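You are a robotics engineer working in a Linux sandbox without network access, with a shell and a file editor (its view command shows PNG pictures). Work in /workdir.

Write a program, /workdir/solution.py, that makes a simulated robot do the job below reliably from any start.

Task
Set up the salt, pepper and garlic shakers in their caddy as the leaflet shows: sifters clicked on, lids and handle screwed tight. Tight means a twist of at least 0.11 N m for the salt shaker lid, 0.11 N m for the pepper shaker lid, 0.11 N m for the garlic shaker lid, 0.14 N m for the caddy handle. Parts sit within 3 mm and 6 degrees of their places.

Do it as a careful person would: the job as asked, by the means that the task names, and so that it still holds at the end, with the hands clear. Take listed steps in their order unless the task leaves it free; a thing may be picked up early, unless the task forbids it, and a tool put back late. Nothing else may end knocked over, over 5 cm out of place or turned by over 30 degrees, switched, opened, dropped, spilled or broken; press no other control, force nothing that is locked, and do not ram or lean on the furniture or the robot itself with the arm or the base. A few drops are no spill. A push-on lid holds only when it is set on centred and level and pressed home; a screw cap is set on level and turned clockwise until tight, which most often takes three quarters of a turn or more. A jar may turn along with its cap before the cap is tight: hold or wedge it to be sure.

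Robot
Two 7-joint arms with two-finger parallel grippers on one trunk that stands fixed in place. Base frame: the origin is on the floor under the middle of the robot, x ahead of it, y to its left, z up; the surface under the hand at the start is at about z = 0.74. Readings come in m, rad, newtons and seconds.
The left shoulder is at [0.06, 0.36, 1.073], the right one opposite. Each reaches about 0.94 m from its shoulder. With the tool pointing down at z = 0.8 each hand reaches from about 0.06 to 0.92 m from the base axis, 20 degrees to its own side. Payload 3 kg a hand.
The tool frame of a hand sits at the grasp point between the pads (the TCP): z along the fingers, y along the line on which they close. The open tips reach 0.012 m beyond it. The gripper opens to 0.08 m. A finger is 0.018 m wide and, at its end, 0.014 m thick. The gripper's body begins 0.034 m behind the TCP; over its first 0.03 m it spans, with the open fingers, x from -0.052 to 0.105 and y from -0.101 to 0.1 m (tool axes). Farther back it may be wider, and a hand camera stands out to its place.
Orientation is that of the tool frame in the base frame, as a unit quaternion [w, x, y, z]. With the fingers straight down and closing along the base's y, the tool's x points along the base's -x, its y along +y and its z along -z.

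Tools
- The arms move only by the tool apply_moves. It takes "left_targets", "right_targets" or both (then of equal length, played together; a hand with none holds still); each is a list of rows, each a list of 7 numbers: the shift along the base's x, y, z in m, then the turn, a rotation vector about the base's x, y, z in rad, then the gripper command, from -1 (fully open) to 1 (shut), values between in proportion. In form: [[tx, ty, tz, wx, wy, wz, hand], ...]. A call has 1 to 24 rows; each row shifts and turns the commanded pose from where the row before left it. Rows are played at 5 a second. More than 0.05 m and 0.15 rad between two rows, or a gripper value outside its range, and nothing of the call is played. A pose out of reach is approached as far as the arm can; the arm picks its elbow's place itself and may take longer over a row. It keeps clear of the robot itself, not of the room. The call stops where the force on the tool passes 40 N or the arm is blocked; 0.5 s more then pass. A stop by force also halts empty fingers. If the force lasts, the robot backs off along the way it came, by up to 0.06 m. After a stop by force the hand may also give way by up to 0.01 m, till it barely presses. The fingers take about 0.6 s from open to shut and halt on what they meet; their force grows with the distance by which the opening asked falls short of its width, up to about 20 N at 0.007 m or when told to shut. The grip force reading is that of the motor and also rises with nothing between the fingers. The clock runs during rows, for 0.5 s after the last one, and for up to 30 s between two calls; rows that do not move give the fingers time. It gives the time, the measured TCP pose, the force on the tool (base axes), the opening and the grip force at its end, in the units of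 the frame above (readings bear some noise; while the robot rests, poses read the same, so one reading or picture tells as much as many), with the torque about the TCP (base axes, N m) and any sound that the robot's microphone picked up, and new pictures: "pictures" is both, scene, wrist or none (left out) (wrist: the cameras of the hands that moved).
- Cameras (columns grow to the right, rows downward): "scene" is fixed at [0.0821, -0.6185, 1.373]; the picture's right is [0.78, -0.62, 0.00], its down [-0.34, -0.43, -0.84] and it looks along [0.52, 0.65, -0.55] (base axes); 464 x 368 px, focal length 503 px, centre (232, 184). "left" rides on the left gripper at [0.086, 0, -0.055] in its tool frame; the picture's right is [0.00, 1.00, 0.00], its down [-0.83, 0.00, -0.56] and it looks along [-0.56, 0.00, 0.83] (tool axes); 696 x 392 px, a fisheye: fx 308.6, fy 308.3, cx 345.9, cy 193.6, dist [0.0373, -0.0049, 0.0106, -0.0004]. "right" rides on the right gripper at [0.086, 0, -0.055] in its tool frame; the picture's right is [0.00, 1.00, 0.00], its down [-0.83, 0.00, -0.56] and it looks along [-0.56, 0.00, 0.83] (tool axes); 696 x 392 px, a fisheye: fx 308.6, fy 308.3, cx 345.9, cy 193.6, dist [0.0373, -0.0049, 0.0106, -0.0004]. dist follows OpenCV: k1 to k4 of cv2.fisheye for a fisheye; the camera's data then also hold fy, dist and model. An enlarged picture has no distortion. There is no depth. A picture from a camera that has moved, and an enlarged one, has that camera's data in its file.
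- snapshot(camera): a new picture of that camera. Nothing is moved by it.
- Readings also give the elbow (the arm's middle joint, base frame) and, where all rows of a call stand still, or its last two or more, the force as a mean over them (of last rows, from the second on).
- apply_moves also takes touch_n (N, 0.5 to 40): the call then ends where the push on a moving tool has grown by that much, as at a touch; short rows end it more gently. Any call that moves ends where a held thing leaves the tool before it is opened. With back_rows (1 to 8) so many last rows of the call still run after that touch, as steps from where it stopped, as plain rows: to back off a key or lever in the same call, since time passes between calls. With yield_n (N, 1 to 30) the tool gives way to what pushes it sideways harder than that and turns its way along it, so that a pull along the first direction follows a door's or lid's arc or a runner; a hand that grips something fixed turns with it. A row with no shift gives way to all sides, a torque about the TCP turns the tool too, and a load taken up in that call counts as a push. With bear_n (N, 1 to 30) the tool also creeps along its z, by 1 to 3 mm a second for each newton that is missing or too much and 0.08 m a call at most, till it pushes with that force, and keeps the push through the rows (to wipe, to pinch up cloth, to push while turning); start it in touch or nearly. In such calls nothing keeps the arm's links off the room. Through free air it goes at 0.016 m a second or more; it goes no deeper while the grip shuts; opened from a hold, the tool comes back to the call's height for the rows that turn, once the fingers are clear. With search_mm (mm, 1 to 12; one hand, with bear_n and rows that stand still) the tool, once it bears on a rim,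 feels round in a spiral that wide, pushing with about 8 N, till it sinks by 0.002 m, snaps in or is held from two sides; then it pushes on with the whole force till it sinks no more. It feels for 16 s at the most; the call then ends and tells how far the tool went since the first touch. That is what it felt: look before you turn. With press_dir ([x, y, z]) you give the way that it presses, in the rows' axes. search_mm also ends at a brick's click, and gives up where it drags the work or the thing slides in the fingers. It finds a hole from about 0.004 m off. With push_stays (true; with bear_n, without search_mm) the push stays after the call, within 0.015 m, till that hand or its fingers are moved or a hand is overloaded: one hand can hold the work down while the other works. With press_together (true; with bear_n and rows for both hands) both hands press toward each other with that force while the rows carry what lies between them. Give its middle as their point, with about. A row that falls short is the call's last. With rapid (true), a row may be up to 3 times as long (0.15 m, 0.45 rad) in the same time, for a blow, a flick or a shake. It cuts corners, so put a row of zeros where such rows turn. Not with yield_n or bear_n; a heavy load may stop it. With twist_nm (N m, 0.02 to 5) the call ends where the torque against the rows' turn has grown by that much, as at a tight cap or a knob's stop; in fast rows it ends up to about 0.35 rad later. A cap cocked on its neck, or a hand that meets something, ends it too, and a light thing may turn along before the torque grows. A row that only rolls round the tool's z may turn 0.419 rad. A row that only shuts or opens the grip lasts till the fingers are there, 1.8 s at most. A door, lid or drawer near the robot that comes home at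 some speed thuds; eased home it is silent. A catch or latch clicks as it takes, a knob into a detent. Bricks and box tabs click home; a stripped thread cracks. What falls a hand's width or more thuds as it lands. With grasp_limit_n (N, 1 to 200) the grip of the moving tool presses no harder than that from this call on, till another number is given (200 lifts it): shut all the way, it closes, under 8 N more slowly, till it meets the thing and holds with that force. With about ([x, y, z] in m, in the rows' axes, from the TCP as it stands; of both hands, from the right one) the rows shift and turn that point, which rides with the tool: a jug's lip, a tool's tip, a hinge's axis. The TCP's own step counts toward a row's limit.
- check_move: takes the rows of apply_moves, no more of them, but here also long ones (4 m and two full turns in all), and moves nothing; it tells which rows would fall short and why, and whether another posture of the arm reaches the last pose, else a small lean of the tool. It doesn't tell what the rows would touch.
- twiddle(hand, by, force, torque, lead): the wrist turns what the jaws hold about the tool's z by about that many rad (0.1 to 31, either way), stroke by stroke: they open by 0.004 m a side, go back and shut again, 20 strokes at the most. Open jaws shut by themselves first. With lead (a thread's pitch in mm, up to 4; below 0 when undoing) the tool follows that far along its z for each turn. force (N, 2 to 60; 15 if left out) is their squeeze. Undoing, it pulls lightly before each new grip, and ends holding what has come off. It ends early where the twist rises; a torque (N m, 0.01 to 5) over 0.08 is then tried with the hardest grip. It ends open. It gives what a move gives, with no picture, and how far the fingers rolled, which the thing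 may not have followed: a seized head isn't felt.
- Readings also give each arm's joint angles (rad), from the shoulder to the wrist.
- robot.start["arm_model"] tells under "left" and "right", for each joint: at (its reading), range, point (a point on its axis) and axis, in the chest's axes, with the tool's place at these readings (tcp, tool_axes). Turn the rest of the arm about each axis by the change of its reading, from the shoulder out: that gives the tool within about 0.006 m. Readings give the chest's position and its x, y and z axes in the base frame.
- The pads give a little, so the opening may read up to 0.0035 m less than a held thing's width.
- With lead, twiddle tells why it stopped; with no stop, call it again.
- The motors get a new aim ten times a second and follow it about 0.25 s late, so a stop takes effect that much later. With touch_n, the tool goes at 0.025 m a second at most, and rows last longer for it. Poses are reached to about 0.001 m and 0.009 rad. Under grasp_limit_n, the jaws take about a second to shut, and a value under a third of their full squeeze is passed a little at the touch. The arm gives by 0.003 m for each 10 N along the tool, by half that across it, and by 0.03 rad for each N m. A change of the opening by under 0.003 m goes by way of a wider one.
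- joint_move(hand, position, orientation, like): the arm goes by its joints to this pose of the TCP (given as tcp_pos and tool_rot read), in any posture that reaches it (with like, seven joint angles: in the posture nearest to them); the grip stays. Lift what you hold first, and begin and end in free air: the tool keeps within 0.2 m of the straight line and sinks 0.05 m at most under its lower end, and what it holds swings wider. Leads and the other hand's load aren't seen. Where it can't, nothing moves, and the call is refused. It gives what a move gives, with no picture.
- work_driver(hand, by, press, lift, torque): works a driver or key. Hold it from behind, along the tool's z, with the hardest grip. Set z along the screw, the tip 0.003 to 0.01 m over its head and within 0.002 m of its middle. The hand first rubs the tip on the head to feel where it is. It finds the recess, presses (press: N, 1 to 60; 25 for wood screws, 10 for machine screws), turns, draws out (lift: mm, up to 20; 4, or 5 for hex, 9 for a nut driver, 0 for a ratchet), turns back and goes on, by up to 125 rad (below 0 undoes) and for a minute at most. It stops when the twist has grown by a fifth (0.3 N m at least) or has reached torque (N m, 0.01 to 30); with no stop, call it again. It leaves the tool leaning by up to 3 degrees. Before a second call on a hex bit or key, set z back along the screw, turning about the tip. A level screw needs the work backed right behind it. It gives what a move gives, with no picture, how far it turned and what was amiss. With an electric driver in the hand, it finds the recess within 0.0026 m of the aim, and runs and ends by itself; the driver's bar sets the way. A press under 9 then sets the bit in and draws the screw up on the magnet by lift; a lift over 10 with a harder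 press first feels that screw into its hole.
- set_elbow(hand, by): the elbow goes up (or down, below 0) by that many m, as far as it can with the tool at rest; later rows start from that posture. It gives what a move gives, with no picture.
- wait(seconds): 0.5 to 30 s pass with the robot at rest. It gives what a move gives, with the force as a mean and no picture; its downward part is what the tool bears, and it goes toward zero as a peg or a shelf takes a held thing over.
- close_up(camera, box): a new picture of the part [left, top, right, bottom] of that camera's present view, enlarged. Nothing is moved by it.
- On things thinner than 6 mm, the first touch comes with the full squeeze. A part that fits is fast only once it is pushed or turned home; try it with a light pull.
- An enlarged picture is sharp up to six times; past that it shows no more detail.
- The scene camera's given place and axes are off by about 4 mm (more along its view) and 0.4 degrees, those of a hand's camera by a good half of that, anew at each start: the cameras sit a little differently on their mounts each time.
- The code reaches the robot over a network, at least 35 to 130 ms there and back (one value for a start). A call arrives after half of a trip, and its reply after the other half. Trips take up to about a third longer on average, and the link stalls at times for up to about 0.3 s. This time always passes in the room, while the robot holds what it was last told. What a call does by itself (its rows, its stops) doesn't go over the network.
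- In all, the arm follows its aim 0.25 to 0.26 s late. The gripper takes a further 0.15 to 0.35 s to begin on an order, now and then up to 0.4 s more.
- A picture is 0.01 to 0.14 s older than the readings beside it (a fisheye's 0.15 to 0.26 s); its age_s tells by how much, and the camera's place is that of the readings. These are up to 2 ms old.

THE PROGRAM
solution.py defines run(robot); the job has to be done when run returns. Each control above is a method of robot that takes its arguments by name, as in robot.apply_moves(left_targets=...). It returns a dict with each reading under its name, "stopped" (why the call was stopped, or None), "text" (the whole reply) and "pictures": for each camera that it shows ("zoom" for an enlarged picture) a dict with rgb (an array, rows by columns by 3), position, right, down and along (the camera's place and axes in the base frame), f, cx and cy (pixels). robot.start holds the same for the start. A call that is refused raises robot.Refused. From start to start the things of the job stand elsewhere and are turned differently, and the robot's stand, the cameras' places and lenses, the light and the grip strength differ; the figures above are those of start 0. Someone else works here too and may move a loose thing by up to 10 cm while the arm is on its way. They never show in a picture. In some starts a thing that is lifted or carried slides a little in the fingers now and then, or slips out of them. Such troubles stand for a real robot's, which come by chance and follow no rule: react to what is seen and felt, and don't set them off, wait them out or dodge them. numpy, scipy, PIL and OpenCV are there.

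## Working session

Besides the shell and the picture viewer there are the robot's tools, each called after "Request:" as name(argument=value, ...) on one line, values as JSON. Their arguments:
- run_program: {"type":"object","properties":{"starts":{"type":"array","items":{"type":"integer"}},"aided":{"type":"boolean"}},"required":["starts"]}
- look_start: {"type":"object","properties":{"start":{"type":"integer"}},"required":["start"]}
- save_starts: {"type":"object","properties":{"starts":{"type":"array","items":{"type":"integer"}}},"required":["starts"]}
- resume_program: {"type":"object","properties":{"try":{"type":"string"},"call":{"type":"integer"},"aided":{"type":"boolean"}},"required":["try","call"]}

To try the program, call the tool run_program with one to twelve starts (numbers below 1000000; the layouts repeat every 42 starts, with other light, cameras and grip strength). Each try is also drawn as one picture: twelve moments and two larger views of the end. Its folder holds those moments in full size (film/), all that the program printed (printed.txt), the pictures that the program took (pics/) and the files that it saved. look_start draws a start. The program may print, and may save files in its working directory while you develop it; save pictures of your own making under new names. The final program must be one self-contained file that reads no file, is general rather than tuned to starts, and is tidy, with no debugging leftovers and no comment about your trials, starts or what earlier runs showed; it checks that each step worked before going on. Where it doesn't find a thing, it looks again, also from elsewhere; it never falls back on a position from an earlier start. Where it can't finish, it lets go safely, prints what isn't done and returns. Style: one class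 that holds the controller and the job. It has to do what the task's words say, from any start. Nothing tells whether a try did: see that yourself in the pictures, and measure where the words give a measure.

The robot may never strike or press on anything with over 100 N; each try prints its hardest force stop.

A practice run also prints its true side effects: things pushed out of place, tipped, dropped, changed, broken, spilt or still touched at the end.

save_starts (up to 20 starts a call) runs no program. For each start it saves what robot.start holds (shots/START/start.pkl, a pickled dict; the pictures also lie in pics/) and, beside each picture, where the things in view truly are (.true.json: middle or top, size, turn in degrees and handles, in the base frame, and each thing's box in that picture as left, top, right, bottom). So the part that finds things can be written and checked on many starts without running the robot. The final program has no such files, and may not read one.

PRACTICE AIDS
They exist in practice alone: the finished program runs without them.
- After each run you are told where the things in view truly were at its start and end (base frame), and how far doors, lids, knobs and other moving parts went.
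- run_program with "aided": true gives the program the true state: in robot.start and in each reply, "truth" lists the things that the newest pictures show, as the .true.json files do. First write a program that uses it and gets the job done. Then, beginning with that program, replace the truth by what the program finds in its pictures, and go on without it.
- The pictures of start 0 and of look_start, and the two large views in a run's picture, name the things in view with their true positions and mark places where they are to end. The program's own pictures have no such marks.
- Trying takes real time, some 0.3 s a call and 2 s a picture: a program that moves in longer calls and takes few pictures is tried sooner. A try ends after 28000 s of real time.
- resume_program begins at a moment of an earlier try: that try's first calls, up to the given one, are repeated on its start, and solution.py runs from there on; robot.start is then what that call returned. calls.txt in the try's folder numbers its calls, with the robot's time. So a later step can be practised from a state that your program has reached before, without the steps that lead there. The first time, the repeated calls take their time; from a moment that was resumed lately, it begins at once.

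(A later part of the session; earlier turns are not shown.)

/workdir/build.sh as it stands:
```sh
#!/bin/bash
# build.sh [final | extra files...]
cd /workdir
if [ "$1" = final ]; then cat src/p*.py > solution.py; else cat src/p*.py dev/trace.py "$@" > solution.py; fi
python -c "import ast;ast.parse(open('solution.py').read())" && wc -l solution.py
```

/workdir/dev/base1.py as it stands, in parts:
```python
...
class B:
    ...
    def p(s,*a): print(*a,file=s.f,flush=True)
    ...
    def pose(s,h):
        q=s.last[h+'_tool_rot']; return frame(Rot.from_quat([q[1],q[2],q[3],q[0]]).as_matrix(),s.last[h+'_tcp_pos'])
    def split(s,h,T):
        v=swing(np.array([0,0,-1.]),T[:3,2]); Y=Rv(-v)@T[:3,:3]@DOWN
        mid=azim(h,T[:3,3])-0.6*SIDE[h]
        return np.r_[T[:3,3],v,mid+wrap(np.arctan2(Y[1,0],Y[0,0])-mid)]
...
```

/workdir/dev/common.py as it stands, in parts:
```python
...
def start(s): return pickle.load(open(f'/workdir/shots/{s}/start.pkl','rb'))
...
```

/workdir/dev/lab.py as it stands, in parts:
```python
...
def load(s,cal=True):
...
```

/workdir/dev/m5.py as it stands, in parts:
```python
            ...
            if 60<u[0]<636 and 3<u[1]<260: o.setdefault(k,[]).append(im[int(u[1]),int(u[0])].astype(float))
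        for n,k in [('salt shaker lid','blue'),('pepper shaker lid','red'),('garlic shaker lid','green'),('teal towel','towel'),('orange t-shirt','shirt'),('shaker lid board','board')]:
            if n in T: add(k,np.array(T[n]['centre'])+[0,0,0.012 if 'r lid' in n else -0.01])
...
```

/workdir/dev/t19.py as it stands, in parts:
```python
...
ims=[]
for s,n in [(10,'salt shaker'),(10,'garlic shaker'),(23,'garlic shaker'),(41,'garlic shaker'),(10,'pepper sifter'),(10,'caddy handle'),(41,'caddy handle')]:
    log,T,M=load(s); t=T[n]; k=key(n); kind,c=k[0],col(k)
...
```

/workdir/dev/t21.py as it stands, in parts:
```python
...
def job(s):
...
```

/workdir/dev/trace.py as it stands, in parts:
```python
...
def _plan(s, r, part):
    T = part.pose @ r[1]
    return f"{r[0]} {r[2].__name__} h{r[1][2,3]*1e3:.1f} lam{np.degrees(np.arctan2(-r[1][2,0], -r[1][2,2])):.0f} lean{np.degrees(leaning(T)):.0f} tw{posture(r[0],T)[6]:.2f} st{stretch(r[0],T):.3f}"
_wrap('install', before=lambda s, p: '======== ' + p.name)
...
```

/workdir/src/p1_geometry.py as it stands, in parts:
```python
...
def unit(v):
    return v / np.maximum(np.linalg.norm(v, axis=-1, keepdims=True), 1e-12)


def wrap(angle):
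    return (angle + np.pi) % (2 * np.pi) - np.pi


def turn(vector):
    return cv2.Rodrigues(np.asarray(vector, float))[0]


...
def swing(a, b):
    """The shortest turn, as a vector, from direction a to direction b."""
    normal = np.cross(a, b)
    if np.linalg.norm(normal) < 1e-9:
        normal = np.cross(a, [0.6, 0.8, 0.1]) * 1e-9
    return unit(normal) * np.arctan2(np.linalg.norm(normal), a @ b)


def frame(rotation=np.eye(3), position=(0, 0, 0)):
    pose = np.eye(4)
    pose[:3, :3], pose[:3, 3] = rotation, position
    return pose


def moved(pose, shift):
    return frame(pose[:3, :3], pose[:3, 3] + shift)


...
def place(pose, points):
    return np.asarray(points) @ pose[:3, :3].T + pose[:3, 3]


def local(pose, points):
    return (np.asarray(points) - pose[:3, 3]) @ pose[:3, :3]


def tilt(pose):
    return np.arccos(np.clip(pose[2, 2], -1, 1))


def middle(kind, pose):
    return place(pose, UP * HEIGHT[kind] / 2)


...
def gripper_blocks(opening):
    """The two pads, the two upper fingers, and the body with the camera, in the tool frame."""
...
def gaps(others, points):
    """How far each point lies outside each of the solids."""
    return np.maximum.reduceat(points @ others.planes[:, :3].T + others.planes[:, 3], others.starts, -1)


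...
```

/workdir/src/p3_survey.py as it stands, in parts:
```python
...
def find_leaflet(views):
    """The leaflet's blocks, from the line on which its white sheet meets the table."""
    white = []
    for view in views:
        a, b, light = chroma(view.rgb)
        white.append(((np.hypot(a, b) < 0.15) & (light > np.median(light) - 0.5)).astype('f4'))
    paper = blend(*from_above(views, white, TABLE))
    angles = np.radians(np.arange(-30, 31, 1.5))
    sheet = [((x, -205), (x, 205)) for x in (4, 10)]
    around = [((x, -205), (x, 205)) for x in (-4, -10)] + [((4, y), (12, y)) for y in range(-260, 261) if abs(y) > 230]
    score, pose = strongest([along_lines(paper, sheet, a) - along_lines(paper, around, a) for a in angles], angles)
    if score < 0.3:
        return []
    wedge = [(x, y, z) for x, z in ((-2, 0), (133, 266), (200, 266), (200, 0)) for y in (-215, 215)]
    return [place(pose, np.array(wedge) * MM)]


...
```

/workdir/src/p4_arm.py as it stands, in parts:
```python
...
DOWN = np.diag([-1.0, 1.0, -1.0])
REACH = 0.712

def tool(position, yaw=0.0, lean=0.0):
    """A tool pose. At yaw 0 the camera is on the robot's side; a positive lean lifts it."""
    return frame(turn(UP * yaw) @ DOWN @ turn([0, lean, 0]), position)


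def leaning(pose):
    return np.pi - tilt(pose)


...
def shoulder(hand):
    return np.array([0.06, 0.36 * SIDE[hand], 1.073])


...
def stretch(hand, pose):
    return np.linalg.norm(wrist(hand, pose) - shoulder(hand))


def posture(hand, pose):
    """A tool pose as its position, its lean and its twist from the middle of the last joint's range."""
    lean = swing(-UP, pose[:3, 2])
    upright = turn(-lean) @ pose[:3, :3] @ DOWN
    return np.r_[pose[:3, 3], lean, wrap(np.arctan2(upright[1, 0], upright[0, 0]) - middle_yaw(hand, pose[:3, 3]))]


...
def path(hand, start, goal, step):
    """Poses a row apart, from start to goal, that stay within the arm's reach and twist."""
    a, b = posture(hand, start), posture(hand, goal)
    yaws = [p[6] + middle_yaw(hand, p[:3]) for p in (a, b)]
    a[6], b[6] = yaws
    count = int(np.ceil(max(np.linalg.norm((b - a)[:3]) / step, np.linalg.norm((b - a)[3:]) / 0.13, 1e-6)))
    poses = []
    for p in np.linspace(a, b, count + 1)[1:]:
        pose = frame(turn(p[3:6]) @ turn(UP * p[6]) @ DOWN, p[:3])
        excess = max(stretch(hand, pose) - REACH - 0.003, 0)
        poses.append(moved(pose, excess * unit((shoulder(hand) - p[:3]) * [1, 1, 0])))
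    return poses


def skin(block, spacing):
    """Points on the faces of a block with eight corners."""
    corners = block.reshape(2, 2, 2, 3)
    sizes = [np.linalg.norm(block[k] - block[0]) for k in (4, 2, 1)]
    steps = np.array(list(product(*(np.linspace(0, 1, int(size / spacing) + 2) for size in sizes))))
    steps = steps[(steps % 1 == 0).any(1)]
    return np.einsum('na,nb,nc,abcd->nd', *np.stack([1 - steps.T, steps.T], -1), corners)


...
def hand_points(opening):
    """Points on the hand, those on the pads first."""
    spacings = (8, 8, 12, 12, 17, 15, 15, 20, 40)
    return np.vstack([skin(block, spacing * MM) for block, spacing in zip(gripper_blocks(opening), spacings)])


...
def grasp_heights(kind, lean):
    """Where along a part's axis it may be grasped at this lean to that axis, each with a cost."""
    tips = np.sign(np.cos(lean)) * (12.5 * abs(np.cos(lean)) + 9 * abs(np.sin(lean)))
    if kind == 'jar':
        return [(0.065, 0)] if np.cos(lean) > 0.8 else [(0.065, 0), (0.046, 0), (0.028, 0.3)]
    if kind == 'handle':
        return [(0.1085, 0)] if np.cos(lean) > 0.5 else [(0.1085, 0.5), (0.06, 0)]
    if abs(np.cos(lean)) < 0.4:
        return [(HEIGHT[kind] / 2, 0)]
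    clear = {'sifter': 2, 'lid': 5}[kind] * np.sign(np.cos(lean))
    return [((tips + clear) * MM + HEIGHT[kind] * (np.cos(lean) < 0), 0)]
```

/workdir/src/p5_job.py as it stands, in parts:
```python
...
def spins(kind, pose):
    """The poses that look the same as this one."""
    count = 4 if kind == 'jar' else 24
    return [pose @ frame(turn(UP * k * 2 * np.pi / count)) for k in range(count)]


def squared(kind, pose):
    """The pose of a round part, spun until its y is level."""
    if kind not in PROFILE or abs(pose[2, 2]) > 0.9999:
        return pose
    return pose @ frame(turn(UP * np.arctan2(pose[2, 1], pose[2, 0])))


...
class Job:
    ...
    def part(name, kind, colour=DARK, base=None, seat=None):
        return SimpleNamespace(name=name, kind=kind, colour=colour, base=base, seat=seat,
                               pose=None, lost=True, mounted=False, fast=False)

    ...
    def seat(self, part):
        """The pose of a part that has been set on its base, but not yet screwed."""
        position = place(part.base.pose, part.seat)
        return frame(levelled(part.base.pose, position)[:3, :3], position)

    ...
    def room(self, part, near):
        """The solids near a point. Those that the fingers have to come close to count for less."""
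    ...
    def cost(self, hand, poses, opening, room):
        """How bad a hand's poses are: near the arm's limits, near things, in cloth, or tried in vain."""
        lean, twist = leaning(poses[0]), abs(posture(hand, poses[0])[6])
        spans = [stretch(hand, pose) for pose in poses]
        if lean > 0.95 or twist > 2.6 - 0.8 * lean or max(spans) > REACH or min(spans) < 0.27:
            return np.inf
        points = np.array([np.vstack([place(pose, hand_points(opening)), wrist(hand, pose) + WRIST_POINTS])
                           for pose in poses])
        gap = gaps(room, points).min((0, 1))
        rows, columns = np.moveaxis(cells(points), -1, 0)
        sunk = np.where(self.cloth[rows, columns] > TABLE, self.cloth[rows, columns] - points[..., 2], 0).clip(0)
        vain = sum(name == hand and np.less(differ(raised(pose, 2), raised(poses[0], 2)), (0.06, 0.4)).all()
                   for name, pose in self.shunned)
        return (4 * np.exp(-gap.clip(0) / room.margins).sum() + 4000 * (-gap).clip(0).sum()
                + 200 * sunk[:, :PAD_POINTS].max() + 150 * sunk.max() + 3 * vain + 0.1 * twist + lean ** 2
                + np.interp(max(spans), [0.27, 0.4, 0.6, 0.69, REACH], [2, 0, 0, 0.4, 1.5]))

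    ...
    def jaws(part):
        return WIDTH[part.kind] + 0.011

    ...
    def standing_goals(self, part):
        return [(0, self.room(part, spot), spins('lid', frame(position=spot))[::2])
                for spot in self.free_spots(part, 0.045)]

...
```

View /workdir/v/a.png

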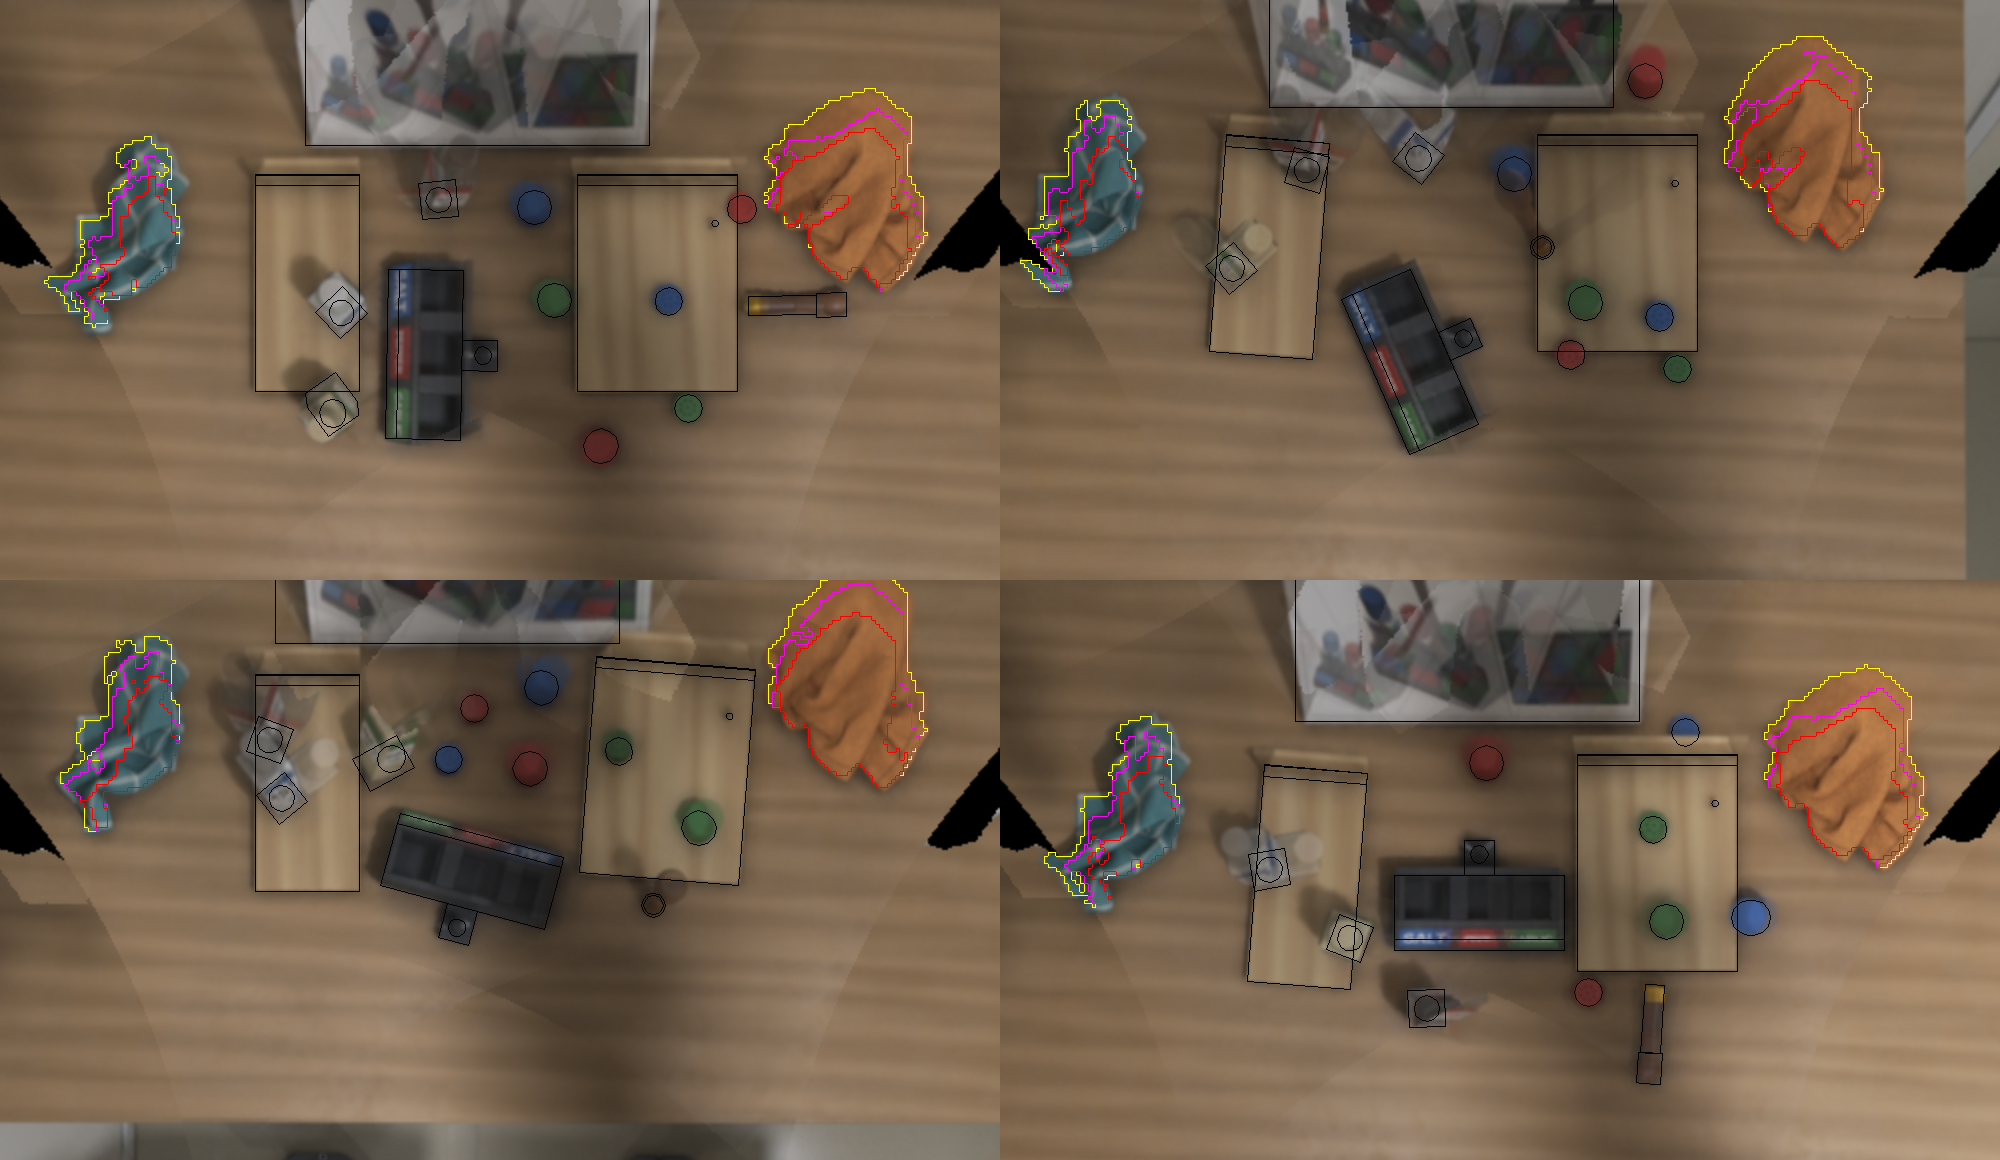

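```bash
cd /workdir/dev && cat > t23.py <<'E'
from t21 import *
def fine(s,name,done):
    j=job(s); p=[q for q in j.parts if q.name==name][0]
    for q in j.steps:
        if q.kind in done and q is not p: q.pose=j.seat(q)
    p.pose=squared(p.kind,p.pose); room=j.room(p,middle(p.kind,p.pose)); print(s,name,middle(p.kind,p.pose),np.degrees(tilt(p.pose)))
    nb=[len(skin(b,sp*MM)) for b,sp in zip(gripper_blocks(.05),(8, 8, 12, 12, 17, 15, 15, 20, 40))]; names=np.repeat('pad pad fin fin body rear cam stalk wrist'.split(),nb)
    for dh in ((0,.005,.010,.014) if p.kind=='lid' else (0,.002,.004)):
      for roll in (0,.1,-.1):
        R=[]
        for hand in SIDE:
            for yaw in np.radians(np.arange(0,360,5)):
                for lean in np.radians(np.arange(-45,46,2.5)):
                    T=p.pose@tool(UP*(grasp_heights(p.kind,lean)[0][0]+dh+abs(roll)*.03),yaw,lean)@frame(turn([roll,0,0]))
                    if stretch(hand,T)>.716 or abs(posture(hand,T)[6])>2.7: continue
                    pts=place(T,hand_points(j.jaws(p))); g=gaps(room,pts); g[:,room.margins<.002]+=.004
                    i,k=np.unravel_index(g.argmin(),g.shape); R.append((round(g.min()*1e3,1),hand,round(np.degrees(yaw)),round(np.degrees(lean)),round(posture(hand,T)[6],2),round(stretch(hand,T),3),names[i],pts[i].round(3)))
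        print('  dh',dh,'roll',roll,*max(R,key=lambda r:r[0]))
fine(11,'pepper shaker lid',('jar','sifter')); fine(16,'pepper sifter',('jar',)); fine(16,'salt shaker lid',('jar','sifter')); fine(41,'pepper sifter',('jar',))
E
python t23.py
```

```text
11 pepper shaker lid [ 0.9231 -0.1821  0.7535] 0.0
  dh 0 roll 0 -4.4 right 210 40 2.68 0.715 rear [ 0.848 -0.214  0.775]
  dh 0 roll 0.1 -4.1 right 205 40 2.63 0.716 pad [ 0.916 -0.138  0.763]
  dh 0 roll -0.1 -3.3 right 0 -35 -0.96 0.716 fin [ 0.915 -0.139  0.774]
  dh 0.005 roll 0 -3.8 right 210 40 2.68 0.714 pad [ 0.915 -0.139  0.762]
  dh 0.005 roll 0.1 -3.3 right 180 35 2.18 0.714 fin [ 0.915 -0.139  0.779]
  dh 0.005 roll -0.1 -3.3 right 0 -38 -0.95 0.712 fin [ 0.915 -0.139  0.779]
  dh 0.01 roll 0 -3.7 right 210 38 2.68 0.715 pad [ 0.915 -0.139  0.766]
  dh 0.01 roll 0.1 -3.3 right 180 35 2.18 0.713 fin [ 0.924 -0.139  0.791]
  dh 0.01 roll -0.1 -3.3 right 0 -40 -0.95 0.709 fin [ 0.923 -0.139  0.791]
  dh 0.014 roll 0 -3.7 right 210 38 2.68 0.714 pad [ 0.915 -0.139  0.77 ]
  dh 0.014 roll 0.1 -3.2 right 175 40 2.1 0.708 fin [ 0.918 -0.139  0.788]
  dh 0.014 roll -0.1 -3.2 right 355 -42 -1.04 0.706 fin [ 0.926 -0.139  0.795]
16 pepper sifter [0.8636 0.0315 0.7455] 0.0
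  dh 0 roll 0 6.0 left 140 30 -2.67 0.715 pad [0.848 0.015 0.742]
  dh 0 roll 0.1 6.4 left 180 45 -1.93 0.705 pad [ 0.869 -0.005  0.742]
  dh 0 roll -0.1 6.4 left 185 45 -1.92 0.7 pad [0.866 0.068 0.742]
  dh 0.002 roll 0 8.0 left 140 30 -2.67 0.714 pad [0.848 0.015 0.744]
  dh 0.002 roll 0.1 8.4 left 185 45 -1.84 0.708 pad [ 0.872 -0.004  0.744]
  dh 0.002 roll -0.1 8.4 left 190 45 -1.84 0.701 pad [0.862 0.068 0.744]
  dh 0.004 roll 0 10.0 left 165 28 -2.23 0.715 pad [0.855 0.01  0.746]
  dh 0.004 roll 0.1 9.2 left 190 45 -1.75 0.712 pad [0.871 0.011 0.747]
  dh 0.004 roll -0.1 9.2 left 200 45 -1.66 0.706 pad [0.86  0.053 0.747]
16 salt shaker lid [ 0.8897 -0.0525  0.7535] 8.537736462515939e-07
  dh 0 roll 0 9.0 right 195 42 2.28 0.715 pad [ 0.899 -0.078  0.745]
  dh 0 roll 0.1 9.0 right 190 45 2.23 0.713 pad [ 0.899 -0.077  0.746]
  dh 0 roll -0.1 9.0 right 200 45 2.32 0.713 pad [ 0.885 -0.027  0.746]
  dh 0.005 roll 0 10.1 right 195 40 2.28 0.715 pad [ 0.903 -0.077  0.754]
  dh 0.005 roll 0.1 9.0 right 190 45 2.23 0.711 pad [ 0.899 -0.077  0.751]
  dh 0.005 roll -0.1 9.0 right 200 45 2.32 0.711 pad [ 0.885 -0.027  0.751]
  dh 0.01 roll 0 10.1 right 195 38 2.28 0.715 pad [ 0.902 -0.077  0.768]
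  dh 0.01 roll 0.1 9.0 right 190 45 2.23 0.71 pad [ 0.899 -0.077  0.756]
  dh 0.01 roll -0.1 9.0 right 200 45 2.32 0.71 pad [ 0.885 -0.027  0.756]
  dh 0.014 roll 0 10.1 right 195 38 2.28 0.714 pad [ 0.902 -0.077  0.772]
  dh 0.014 roll 0.1 9.0 right 190 45 2.23 0.709 pad [ 0.899 -0.077  0.76 ]
  dh 0.014 roll -0.1 9.0 right 200 45 2.32 0.709 pad [ 0.885 -0.027  0.76 ]
41 pepper sifter [0.8477 0.0626 0.7455] 0.0
  dh 0 roll 0 3.1 left 150 18 -2.52 0.712 rear [0.79  0.084 0.773]
  dh 0 roll 0.1 5.7 left 320 -25 0.43 0.703 pad [0.87  0.091 0.742]
  dh 0 roll -0.1 5.7 left 145 25 -2.63 0.7 pad [0.867 0.093 0.742]
  dh 0.002 roll 0 5.1 left 155 18 -2.43 0.711 rear [0.788 0.079 0.775]
  dh 0.002 roll 0.1 7.7 left 325 -25 0.51 0.7 pad [0.867 0.093 0.744]
  dh 0.002 roll -0.1 7.7 left 145 25 -2.63 0.7 pad [0.867 0.093 0.744]
  dh 0.004 roll 0 7.1 left 155 18 -2.43 0.71 rear [0.788 0.079 0.777]
  dh 0.004 roll 0.1 8.9 left 155 18 -2.42 0.709 pad [0.84  0.042 0.749]
  dh 0.004 roll -0.1 8.9 left 145 18 -2.62 0.716 pad [0.861 0.079 0.749]
```

```bash
cd /workdir && python - <<'E'
p='src/p4_arm.py'; s=open(p).read()
s=s.replace("REACH = 0.712","REACH = 0.715\nTWIST = 2.72")
s=s.replace("- REACH - 0.003, 0)","- REACH - 0.001, 0)")
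a=s.index("def posture"); b=s.index("def skin")
s=s[:a]+'''def twist(hand, pose):
    """About how far the last joint is turned from the middle of its range."""
    x, y, _ = local(pose, shoulder(hand))
    return wrap(np.arctan2(y, x) + SIDE[hand] * np.pi / 4)


def posture(hand, pose):
    """A tool pose as its position, its lean, and its yaw as the last joint's range allows it."""
    lean = swing(-UP, pose[:3, 2])
    upright = turn(-lean) @ pose[:3, :3] @ DOWN
    x, y, _ = pose[:3, 3] - shoulder(hand)
    expected = np.arctan2(y, x) - SIDE[hand] * np.pi / 4 + twist(hand, pose)
    return np.r_[pose[:3, 3], lean, expected + wrap(np.arctan2(upright[1, 0], upright[0, 0]) - expected)]


def path(hand, start, goal, step):
    """Poses a row apart, from start to goal, that stay within the arm's reach and twist."""
    a, b = posture(hand, start), posture(hand, goal)
    count = int(np.ceil(max(np.linalg.norm((b - a)[:3]) / step, np.linalg.norm((b - a)[3:]) / 0.13, 1e-6)))
    poses = []
    for p in np.linspace(a, b, count + 1)[1:]:
        pose = frame(turn(p[3:6]) @ turn(UP * p[6]) @ DOWN, p[:3])
        excess = max(stretch(hand, pose) - REACH - 0.001, 0)
        poses.append(moved(pose, excess * unit((shoulder(hand) - p[:3]) * [1, 1, 0])))
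    return poses


'''+s[b:]
s=s.replace("""    clear = {'sifter': 2, 'lid': 5}[kind] * np.sign(np.cos(lean))
    return [((tips + clear) * MM + HEIGHT[kind] * (np.cos(lean) < 0), 0)]""","""    clearances = {'sifter': [(2, 0), (4, 2.5)], 'lid': [(5, 0), (14, 1.5)]}[kind]
    return [((tips + clear * np.sign(tips)) * MM + HEIGHT[kind] * (tips < 0), cost) for clear, cost in clearances]""")
open(p,'w').write(s)
p='src/p5_job.py'; s=open(p).read()
s=s.replace("lean, twist = leaning(poses[0]), abs(posture(hand, poses[0])[6])","lean, wound = leaning(poses[0]), abs(twist(hand, poses[0]))")
s=s.replace("twist > 2.6 - 0.8 * lean or","wound > TWIST or").replace("0.1 * twist +","0.02 * wound ** 4 +")
s=s.replace("WIDTH[part.kind] + 0.011","WIDTH[part.kind] + 0.009")
s=s.replace("count = 4 if kind == 'jar' else 24","count = 4 if kind == 'jar' else 36")
s=s.replace("frame(position=spot))[::2]","frame(position=spot))[::3]")
open(p,'w').write(s)
p='src/p3_survey.py'; s=open(p).read()
s=s.replace("(-215, 215)","(-211, 211)")
open(p,'w').write(s)
p='dev/trace.py'; s=open(p).read()
s=s.replace("posture(r[0],T)[6]","twist(r[0],T)")
open(p,'w').write(s)
E
cd dev; cat > t24.py <<'E'
from t21 import *
D=[]
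for s in S:
    log,err,T=pickle.load(open(f'/workdir/runs/008_start{s}/log.pkl','rb'))
    D+=[(SIDE[h],twist(h,M),q[6],leaning(M),stretch(h,M)) for h,A,M,q in err]
D=np.array(D)
for sd in (1,-1):
    d=D[D[:,0]==sd]; c=np.polyfit(d[:,1],d[:,2],1); r=d[:,2]-np.polyval(c,d[:,1]); print(sd,c,r.std(),np.abs(r).max(),d[np.abs(r).argmax()],d[:,2].min(),d[:,2].max())
st=start(0)
print([ (j['range']) for j in st['arm_model']['left']['joints']] if 'joints' in st['arm_model']['left'] else st['arm_model']['left'])
print([ (j['range']) for j in st['arm_model']['right']['joints']] if 'joints' in st['arm_model']['left'] else '')
E
python t24.py; rm /tmp/job*.pkl;  export OMP_NUM_THREADS=1 OPENBLAS_NUM_THREADS=1; python t21.py 10 11 16 > /tmp/a.txt 2>&1 & python t21.py 19 35 41 > /tmp/b.txt 2>&1; wait; cat /tmp/a.txt /tmp/b.txt | cut -c1-125; cd ..; ./build.sh
```

```text
1 [ 0.9111 -0.7416] 0.09526909067793224 0.36611714979845417 [1.     0.5438 0.12   0.0045 0.3381] -1.449 1.239
-1 [-0.9374 -0.6966] 0.06300144976720433 0.18554550621296628 [-1.      0.2858 -1.15    0.      0.4246] -1.194 1.395
{'at': [0.19286, 0.15813, 0.08744, 2.01987, -0.01676, 0.96447, 0.2892], 'range': [[-2.86234, 2.86234], [-1.72788, 1.72788], [-2.86234, 2.86234], [0.10472, 3.03687], [-2.86234, 2.86234], [-0.57596, 3.12414], [-3.64774, 2.07694]], 'point': [[0.06, 0.36, 0.0], [0.06, 0.36, 0.0], [0.1088, 0.3505, 0.3121], [0.1871, 0.3278, 0.2991], [0.535, 0.2259, 0.148], [0.535, 0.2259, 0.148], [0.6194, 0.2009, 0.041]], 'axis': [[0.0, 0.0, -1.0], [0.1917, 0.9815, 0.0], [-0.1546, 0.0302, -0.9875], [0.2756, 0.9612, -0.0138], [-0.7877, 0.234, 0.57], [0.2848, 0.9586, 0.0], [0.0001, 0.0, 1.0]], 'slides': [False, False, False, False, False, False, False], 'tcp': [0.6194, 0.2009, -0.059], 'tool_axes': [[-1.0, -0.0004, 0.0001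], [-0.0004, 1.0, 0.0], [-0.0001, 0.0, -1.0]]}

start 10
  pepper sifter      t 19 right seat_goals     h18 lam -15 lean  9 st0.655 pick 13.5 put 1.4 lean 15 at[0.5809 0.0806] 1.5s
  caddy handle       t 90 right lying_goals    h60 lam-105 lean 15 st0.509 pick 7.1 put 8.8 lean 15 at[ 0.421  -0.0589] 2.0s
  caddy handle       t 90 left  standing_goals h108 lam  45 lean 45 st0.539 pick 5.7 put 0.6 lean 45 at[ 0.42 -0.16] 2.9s
start 11
  salt shaker lid    t  0 right seat_goals     h28 lam -15 lean 15 st0.698 pick 2.5 put 1.7 lean 15 at[0.6433 0.1286] 1.6s
  pepper shaker lid  t  0 right standing_goals h29 lam -38 lean 38 st0.712 pick 27.1 put 0.5 lean 38 at[0.44 0.22] 0.7s
start 16
  garlic shaker      t 14 left  seat_goals     h65 lam  15 lean  1 st0.684 pick 0.9 put 0.2 lean 15 at[0.6663 0.1069] 0.0s
  pepper sifter      t  0 left  standing_goals h17 lam -30 lean 30 st0.712 pick 8.4 put 1.3 lean 30 at[0.4  0.04] 0.8s
  salt shaker lid    t  0 right standing_goals h29 lam -45 lean 45 st0.711 pick 4.7 put 0.6 lean 45 at[0.4  0.04] 0.7s
start 19
  pepper shaker      t 90 left  lying_goals    h28 lam-105 lean 15 st0.525 pick 0.4 put 0.6 lean 15 at[ 0.3863 -0.1169] 0.5s
  pepper shaker      t 90 right standing_goals h65 lam  45 lean 45 st0.431 pick 1.0 put 0.6 lean 45 at[0.42 0.32] 0.4s
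  salt sifter        t  0 left  seat_goals     h14 lam  -0 lean  0 st0.682 pick 6.8 put 1.4 lean  0 at[0.7127 0.1363] 1.6s
  garlic sifter      t  0 right seat_goals     h16 lam   7 lean  7 st0.712 pick 7.9 put 1.5 lean  8 at[0.5688 0.1391] 1.9s
start 35
  salt shaker        t 90 left  lying_goals    h46 lam -98 lean  8 st0.619 pick 0.4 put 0.5 lean  7 at[ 0.46 -0.04] 0.6s
  salt shaker        t 90 right standing_goals h65 lam  45 lean 45 st0.575 pick 1.1 put 0.6 lean 45 at[0.52 0.04] 0.4s
  garlic shaker      t  0 left  standing_goals h65 lam  -0 lean  0 st0.586 pick 0.2 put 0.0 lean  0 at[ 0.46 -0.04] 0.4s
  garlic shaker      t  0 left  standing_goals h65 lam  -0 lean  0 st0.482 pick 0.2 put 0.0 lean  0 at[ 0.46 -0.04] 0.4s
  garlic shaker      t  0 left  standing_goals h65 lam  -0 lean  0 st0.482 pick 0.2 put 0.0 lean  0 at[ 0.46 -0.04] 0.4s
  salt sifter        t 30 right seat_goals     h17 lam  38 lean 13 st0.610 pick 3.7 put 1.9 lean 37 at[ 0.6887 -0.019 ] 2.3s
  pepper sifter      t  0 right seat_goals     h16 lam   7 lean  8 st0.713 pick 11.1 put 1.8 lean  7 at[ 0.7607 -0.0194] 1.1s
start 41
  pepper sifter      t  0 left  seat_goals     h17 lam -23 lean 22 st0.714 pick 8.0 put 2.1 lean 22 at[ 0.7163 -0.0159] 0.9s
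  caddy handle       t 90 right lying_goals    h60 lam -90 lean  0 st0.505 pick 0.8 put 6.7 lean  0 at[0.4599 0.0815] 2.5s
  caddy handle       t 90 left  standing_goals h108 lam  45 lean 45 st0.571 pick 5.7 put 0.6 lean 45 at[0.54 0.02] 2.8s
1498 solution.py
```

```bash
cd /workdir && wc -l src/p*.py dev/trace.py
```

```text
  175 src/p1_geometry.py
  280 src/p2_vision.py
  261 src/p3_survey.py
   99 src/p4_arm.py
  605 src/p5_job.py
   78 dev/trace.py
 1498 total
```

Request:
run_program(starts=[24,0,13], aided=true)

```text
start 24: the program ran to its end; ended at 719 s after 360 calls; force stops 0; side effects: none; picture: runs/009_start24/film.png
truly, at the start (base frame, m): iron caddy middle [0.63, 0.025, 0.762], turned -90.0 degrees; salt shaker middle [0.473, 0.08, 0.786], turned 48.0 degrees; pepper shaker middle [0.774, 0.097, 0.786], turned -156.0 degrees; garlic shaker middle [0.725, 0.337, 0.786], turned -59.0 degrees; salt sifter middle [0.505, -0.04, 0.745], turned 101.0 degrees; salt shaker lid middle [0.623, -0.282, 0.762], turned 1.0 degrees; pepper sifter middle [0.739, -0.008, 0.745], turned -99.0 degrees; pepper shaker lid middle [0.758, -0.094, 0.759], turned 134.0 degrees; garlic sifter middle [0.567, -0.127, 0.754], turned 8.0 degrees; garlic shaker lid middle [0.556, -0.275, 0.762], turned -15.0 degrees; caddy handle middle [0.759, -0.223, 0.81], turned 25.0 degrees; shaker lid board middle [0.672, -0.205, 0.759], turned -92.0 degrees; orange t-shirt middle [0.776, -0.433, 0.772], its own corners (two of the hem, then the upper outer ends) [[0.769, -0.354, 0.741], [0.778, -0.426, 0.741], [0.676, -0.481, 0.741], [0.851, -0.378, 0.741]], the middle of its top edge [0.752, -0.517, 0.745], 20% lying open; shaker jar board middle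 [0.67, 0.24, 0.759], turned -90.0 degrees
truly, at the end (base frame, m): iron caddy middle [0.63, 0.025, 0.762], turned -90.0 degrees; salt shaker middle [0.621, 0.097, 0.797], turned 0.0 degrees; pepper shaker middle [0.621, 0.025, 0.797], turned 88.0 degrees; garlic shaker middle [0.621, -0.048, 0.797], turned -90.0 degrees; salt shaker lid middle [0.621, 0.097, 0.836], turned -89.0 degrees; pepper shaker lid middle [0.621, 0.025, 0.836], turned -85.0 degrees; garlic shaker lid middle [0.621, -0.048, 0.836], turned -168.0 degrees; caddy handle middle [0.681, 0.025, 0.832], turned -25.0 degrees; teal towel middle [0.734, 0.453, 0.765], its own corners [[0.858, 0.428, 0.744], [0.761, 0.462, 0.741], [0.608, 0.502, 0.741], [0.758, 0.528, 0.741]], 19% lying open
The shakers are in the caddy, the sifters are on, and the lids and the handle are tight.

start 0: the program ran to its end; ended at 713 s after 310 calls; force stops 0; side effects: none; picture: runs/009_start0/film.png
truly, at the start (base frame, m): iron caddy middle [0.63, -0.025, 0.762], turned -90.0 degrees; salt shaker middle [0.767, 0.056, 0.786], turned -171.0 degrees; pepper shaker middle [0.678, 0.327, 0.763], turned 14.0 degrees; garlic shaker middle [0.453, 0.151, 0.763], turned 89.0 degrees; salt sifter middle [0.53, -0.235, 0.752], turned -18.0 degrees; salt shaker lid middle [0.766, -0.243, 0.762], turned 113.0 degrees; pepper sifter middle [0.51, -0.074, 0.745], turned -143.0 degrees; pepper shaker lid middle [0.695, -0.256, 0.762], turned -105.0 degrees; garlic sifter middle [0.439, -0.158, 0.745], turned 157.0 degrees; garlic shaker lid middle [0.754, -0.02, 0.753], turned 46.0 degrees; caddy handle middle [0.569, -0.336, 0.81], turned 178.0 degrees; shaker jar board middle [0.67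, 0.19, 0.759], turned -90.0 degrees; shaker lid board middle [0.67, -0.247, 0.759], turned -90.0 degrees; teal towel middle [0.734, 0.403, 0.765], its own corners [[0.858, 0.378, 0.744], [0.761, 0.412, 0.741], [0.608, 0.452, 0.741], [0.758, 0.478, 0.741]], 19% lying open; orange t-shirt middle [0.776, -0.483, 0.772], its own corners (two of the hem, then the upper outer ends) [[0.769, -0.404, 0.741], [0.778, -0.476, 0.741], [0.676, -0.531, 0.741], [0.851, -0.428, 0.741]], the middle of its top edge [0.752, -0.567, 0.745], 20% lying open; seasoning leaflet middle [0.934, -0.067, 0.873], turned -94.0 degrees
truly, at the end (base frame, m): iron caddy middle [0.63, -0.025, 0.762], turned -90.0 degrees; salt shaker middle [0.621, 0.047, 0.797], turned 88.0 degrees; pepper shaker middle [0.622, -0.024, 0.797], turned -91.0 degrees; garlic shaker middle [0.621, -0.097, 0.797], turned 1.0 degrees; salt shaker lid middle [0.621, 0.047, 0.836], turned 21.0 degrees; pepper shaker lid middle [0.622, -0.024, 0.836], turned 84.0 degrees; garlic sifter middle [0.621, -0.097, 0.84], turned -172.0 degrees; garlic shaker lid middle [0.621, -0.097, 0.836], turned 177.0 degrees; caddy handle middle [0.681, -0.025, 0.832], turned 128.0 degrees
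The shakers are in the caddy, the sifters are on, and the lids and the handle are tight.

start 13: the program ran to its end; ended at 556 s after 302 calls; force stops 2, the hardest at 51 N; side effects: none; picture: runs/009_start13/film.png
truly, at the start (base frame, m): iron caddy middle [0.63, 0.075, 0.762], turned -90.0 degrees; salt shaker middle [0.476, 0.236, 0.786], turned -123.0 degrees; pepper shaker middle [0.597, 0.374, 0.792], turned 43.0 degrees; garlic shaker middle [0.768, 0.101, 0.786], turned -112.0 degrees; salt sifter middle [0.505, 0.058, 0.745], turned 110.0 degrees; salt shaker lid middle [0.492, -0.219, 0.753], turned 62.0 degrees; pepper sifter middle [0.517, 0.124, 0.745], turned -123.0 degrees; pepper shaker lid middle [0.785, -0.169, 0.762], turned -166.0 degrees; garlic sifter middle [0.756, -0.016, 0.745], turned -168.0 degrees; garlic shaker lid middle [0.592, -0.153, 0.762], turned -113.0 degrees; caddy handle middle [0.695, -0.176, 0.81], turned 123.0 degrees; shaker lid board middle [0.679, -0.158, 0.759], turned -89.0 degrees; shaker jar board middle [0.675, 0.293, 0.759], turned -88.0 degrees; orange t-shirt middle [0.776, -0.383, 0.772], its own corners (two of the hem, then the upper outer ends) [[0.769, -0.304, 0.741], [0.778, -0.376, 0.741], [0.676, -0.432, 0.741], [0.851, -0.328, 0.741]], the middle of its top edge [0.751, -0.467, 0.745], 20% lying open; teal towel middle [0.735, 0.502, 0.765], its own corners [[0.858, 0.478, 0.744], [0.762, 0.512, 0.741], [0.608, 0.552, 0.741], [0.758, 0.578, 0.741]], 19% lying open; seasoning leaflet middle [0.931, 0.105, 0.873], turned -91.0 degrees
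truly, at the end (base frame, m): iron caddy middle [0.63, 0.075, 0.762], turned -90.0 degrees; salt shaker middle [0.436, -0.03, 0.786], turned -51.0 degrees; pepper shaker middle [0.622, 0.074, 0.797], turned 0.0 degrees; garlic shaker middle [0.622, 0.004, 0.797], turned 180.0 degrees; salt shaker lid middle [0.436, -0.03, 0.829], turned 130.0 degrees; pepper sifter middle [0.622, 0.074, 0.84], turned 146.0 degrees; pepper shaker lid middle [0.785, -0.169, 0.762], turned -166.0 degrees; garlic sifter middle [0.622, 0.004, 0.84], turned 139.0 degrees; garlic shaker lid middle [0.592, -0.153, 0.762], turned -113.0 degrees; caddy handle middle [0.695, -0.176, 0.81], turned 123.0 degrees; teal towel middle [0.735, 0.502, 0.765], its own corners [[0.858, 0.478, 0.744], [0.762, 0.512, 0.741], [0.608, 0.552, 0.741], [0.758, 0.578, 0.741]], 19% lying open
Stopped at the salt shaker lid: the salt shaker lid is not where it was.
Not done: salt shaker lid, pepper shaker lid, garlic shaker lid, caddy handle
```

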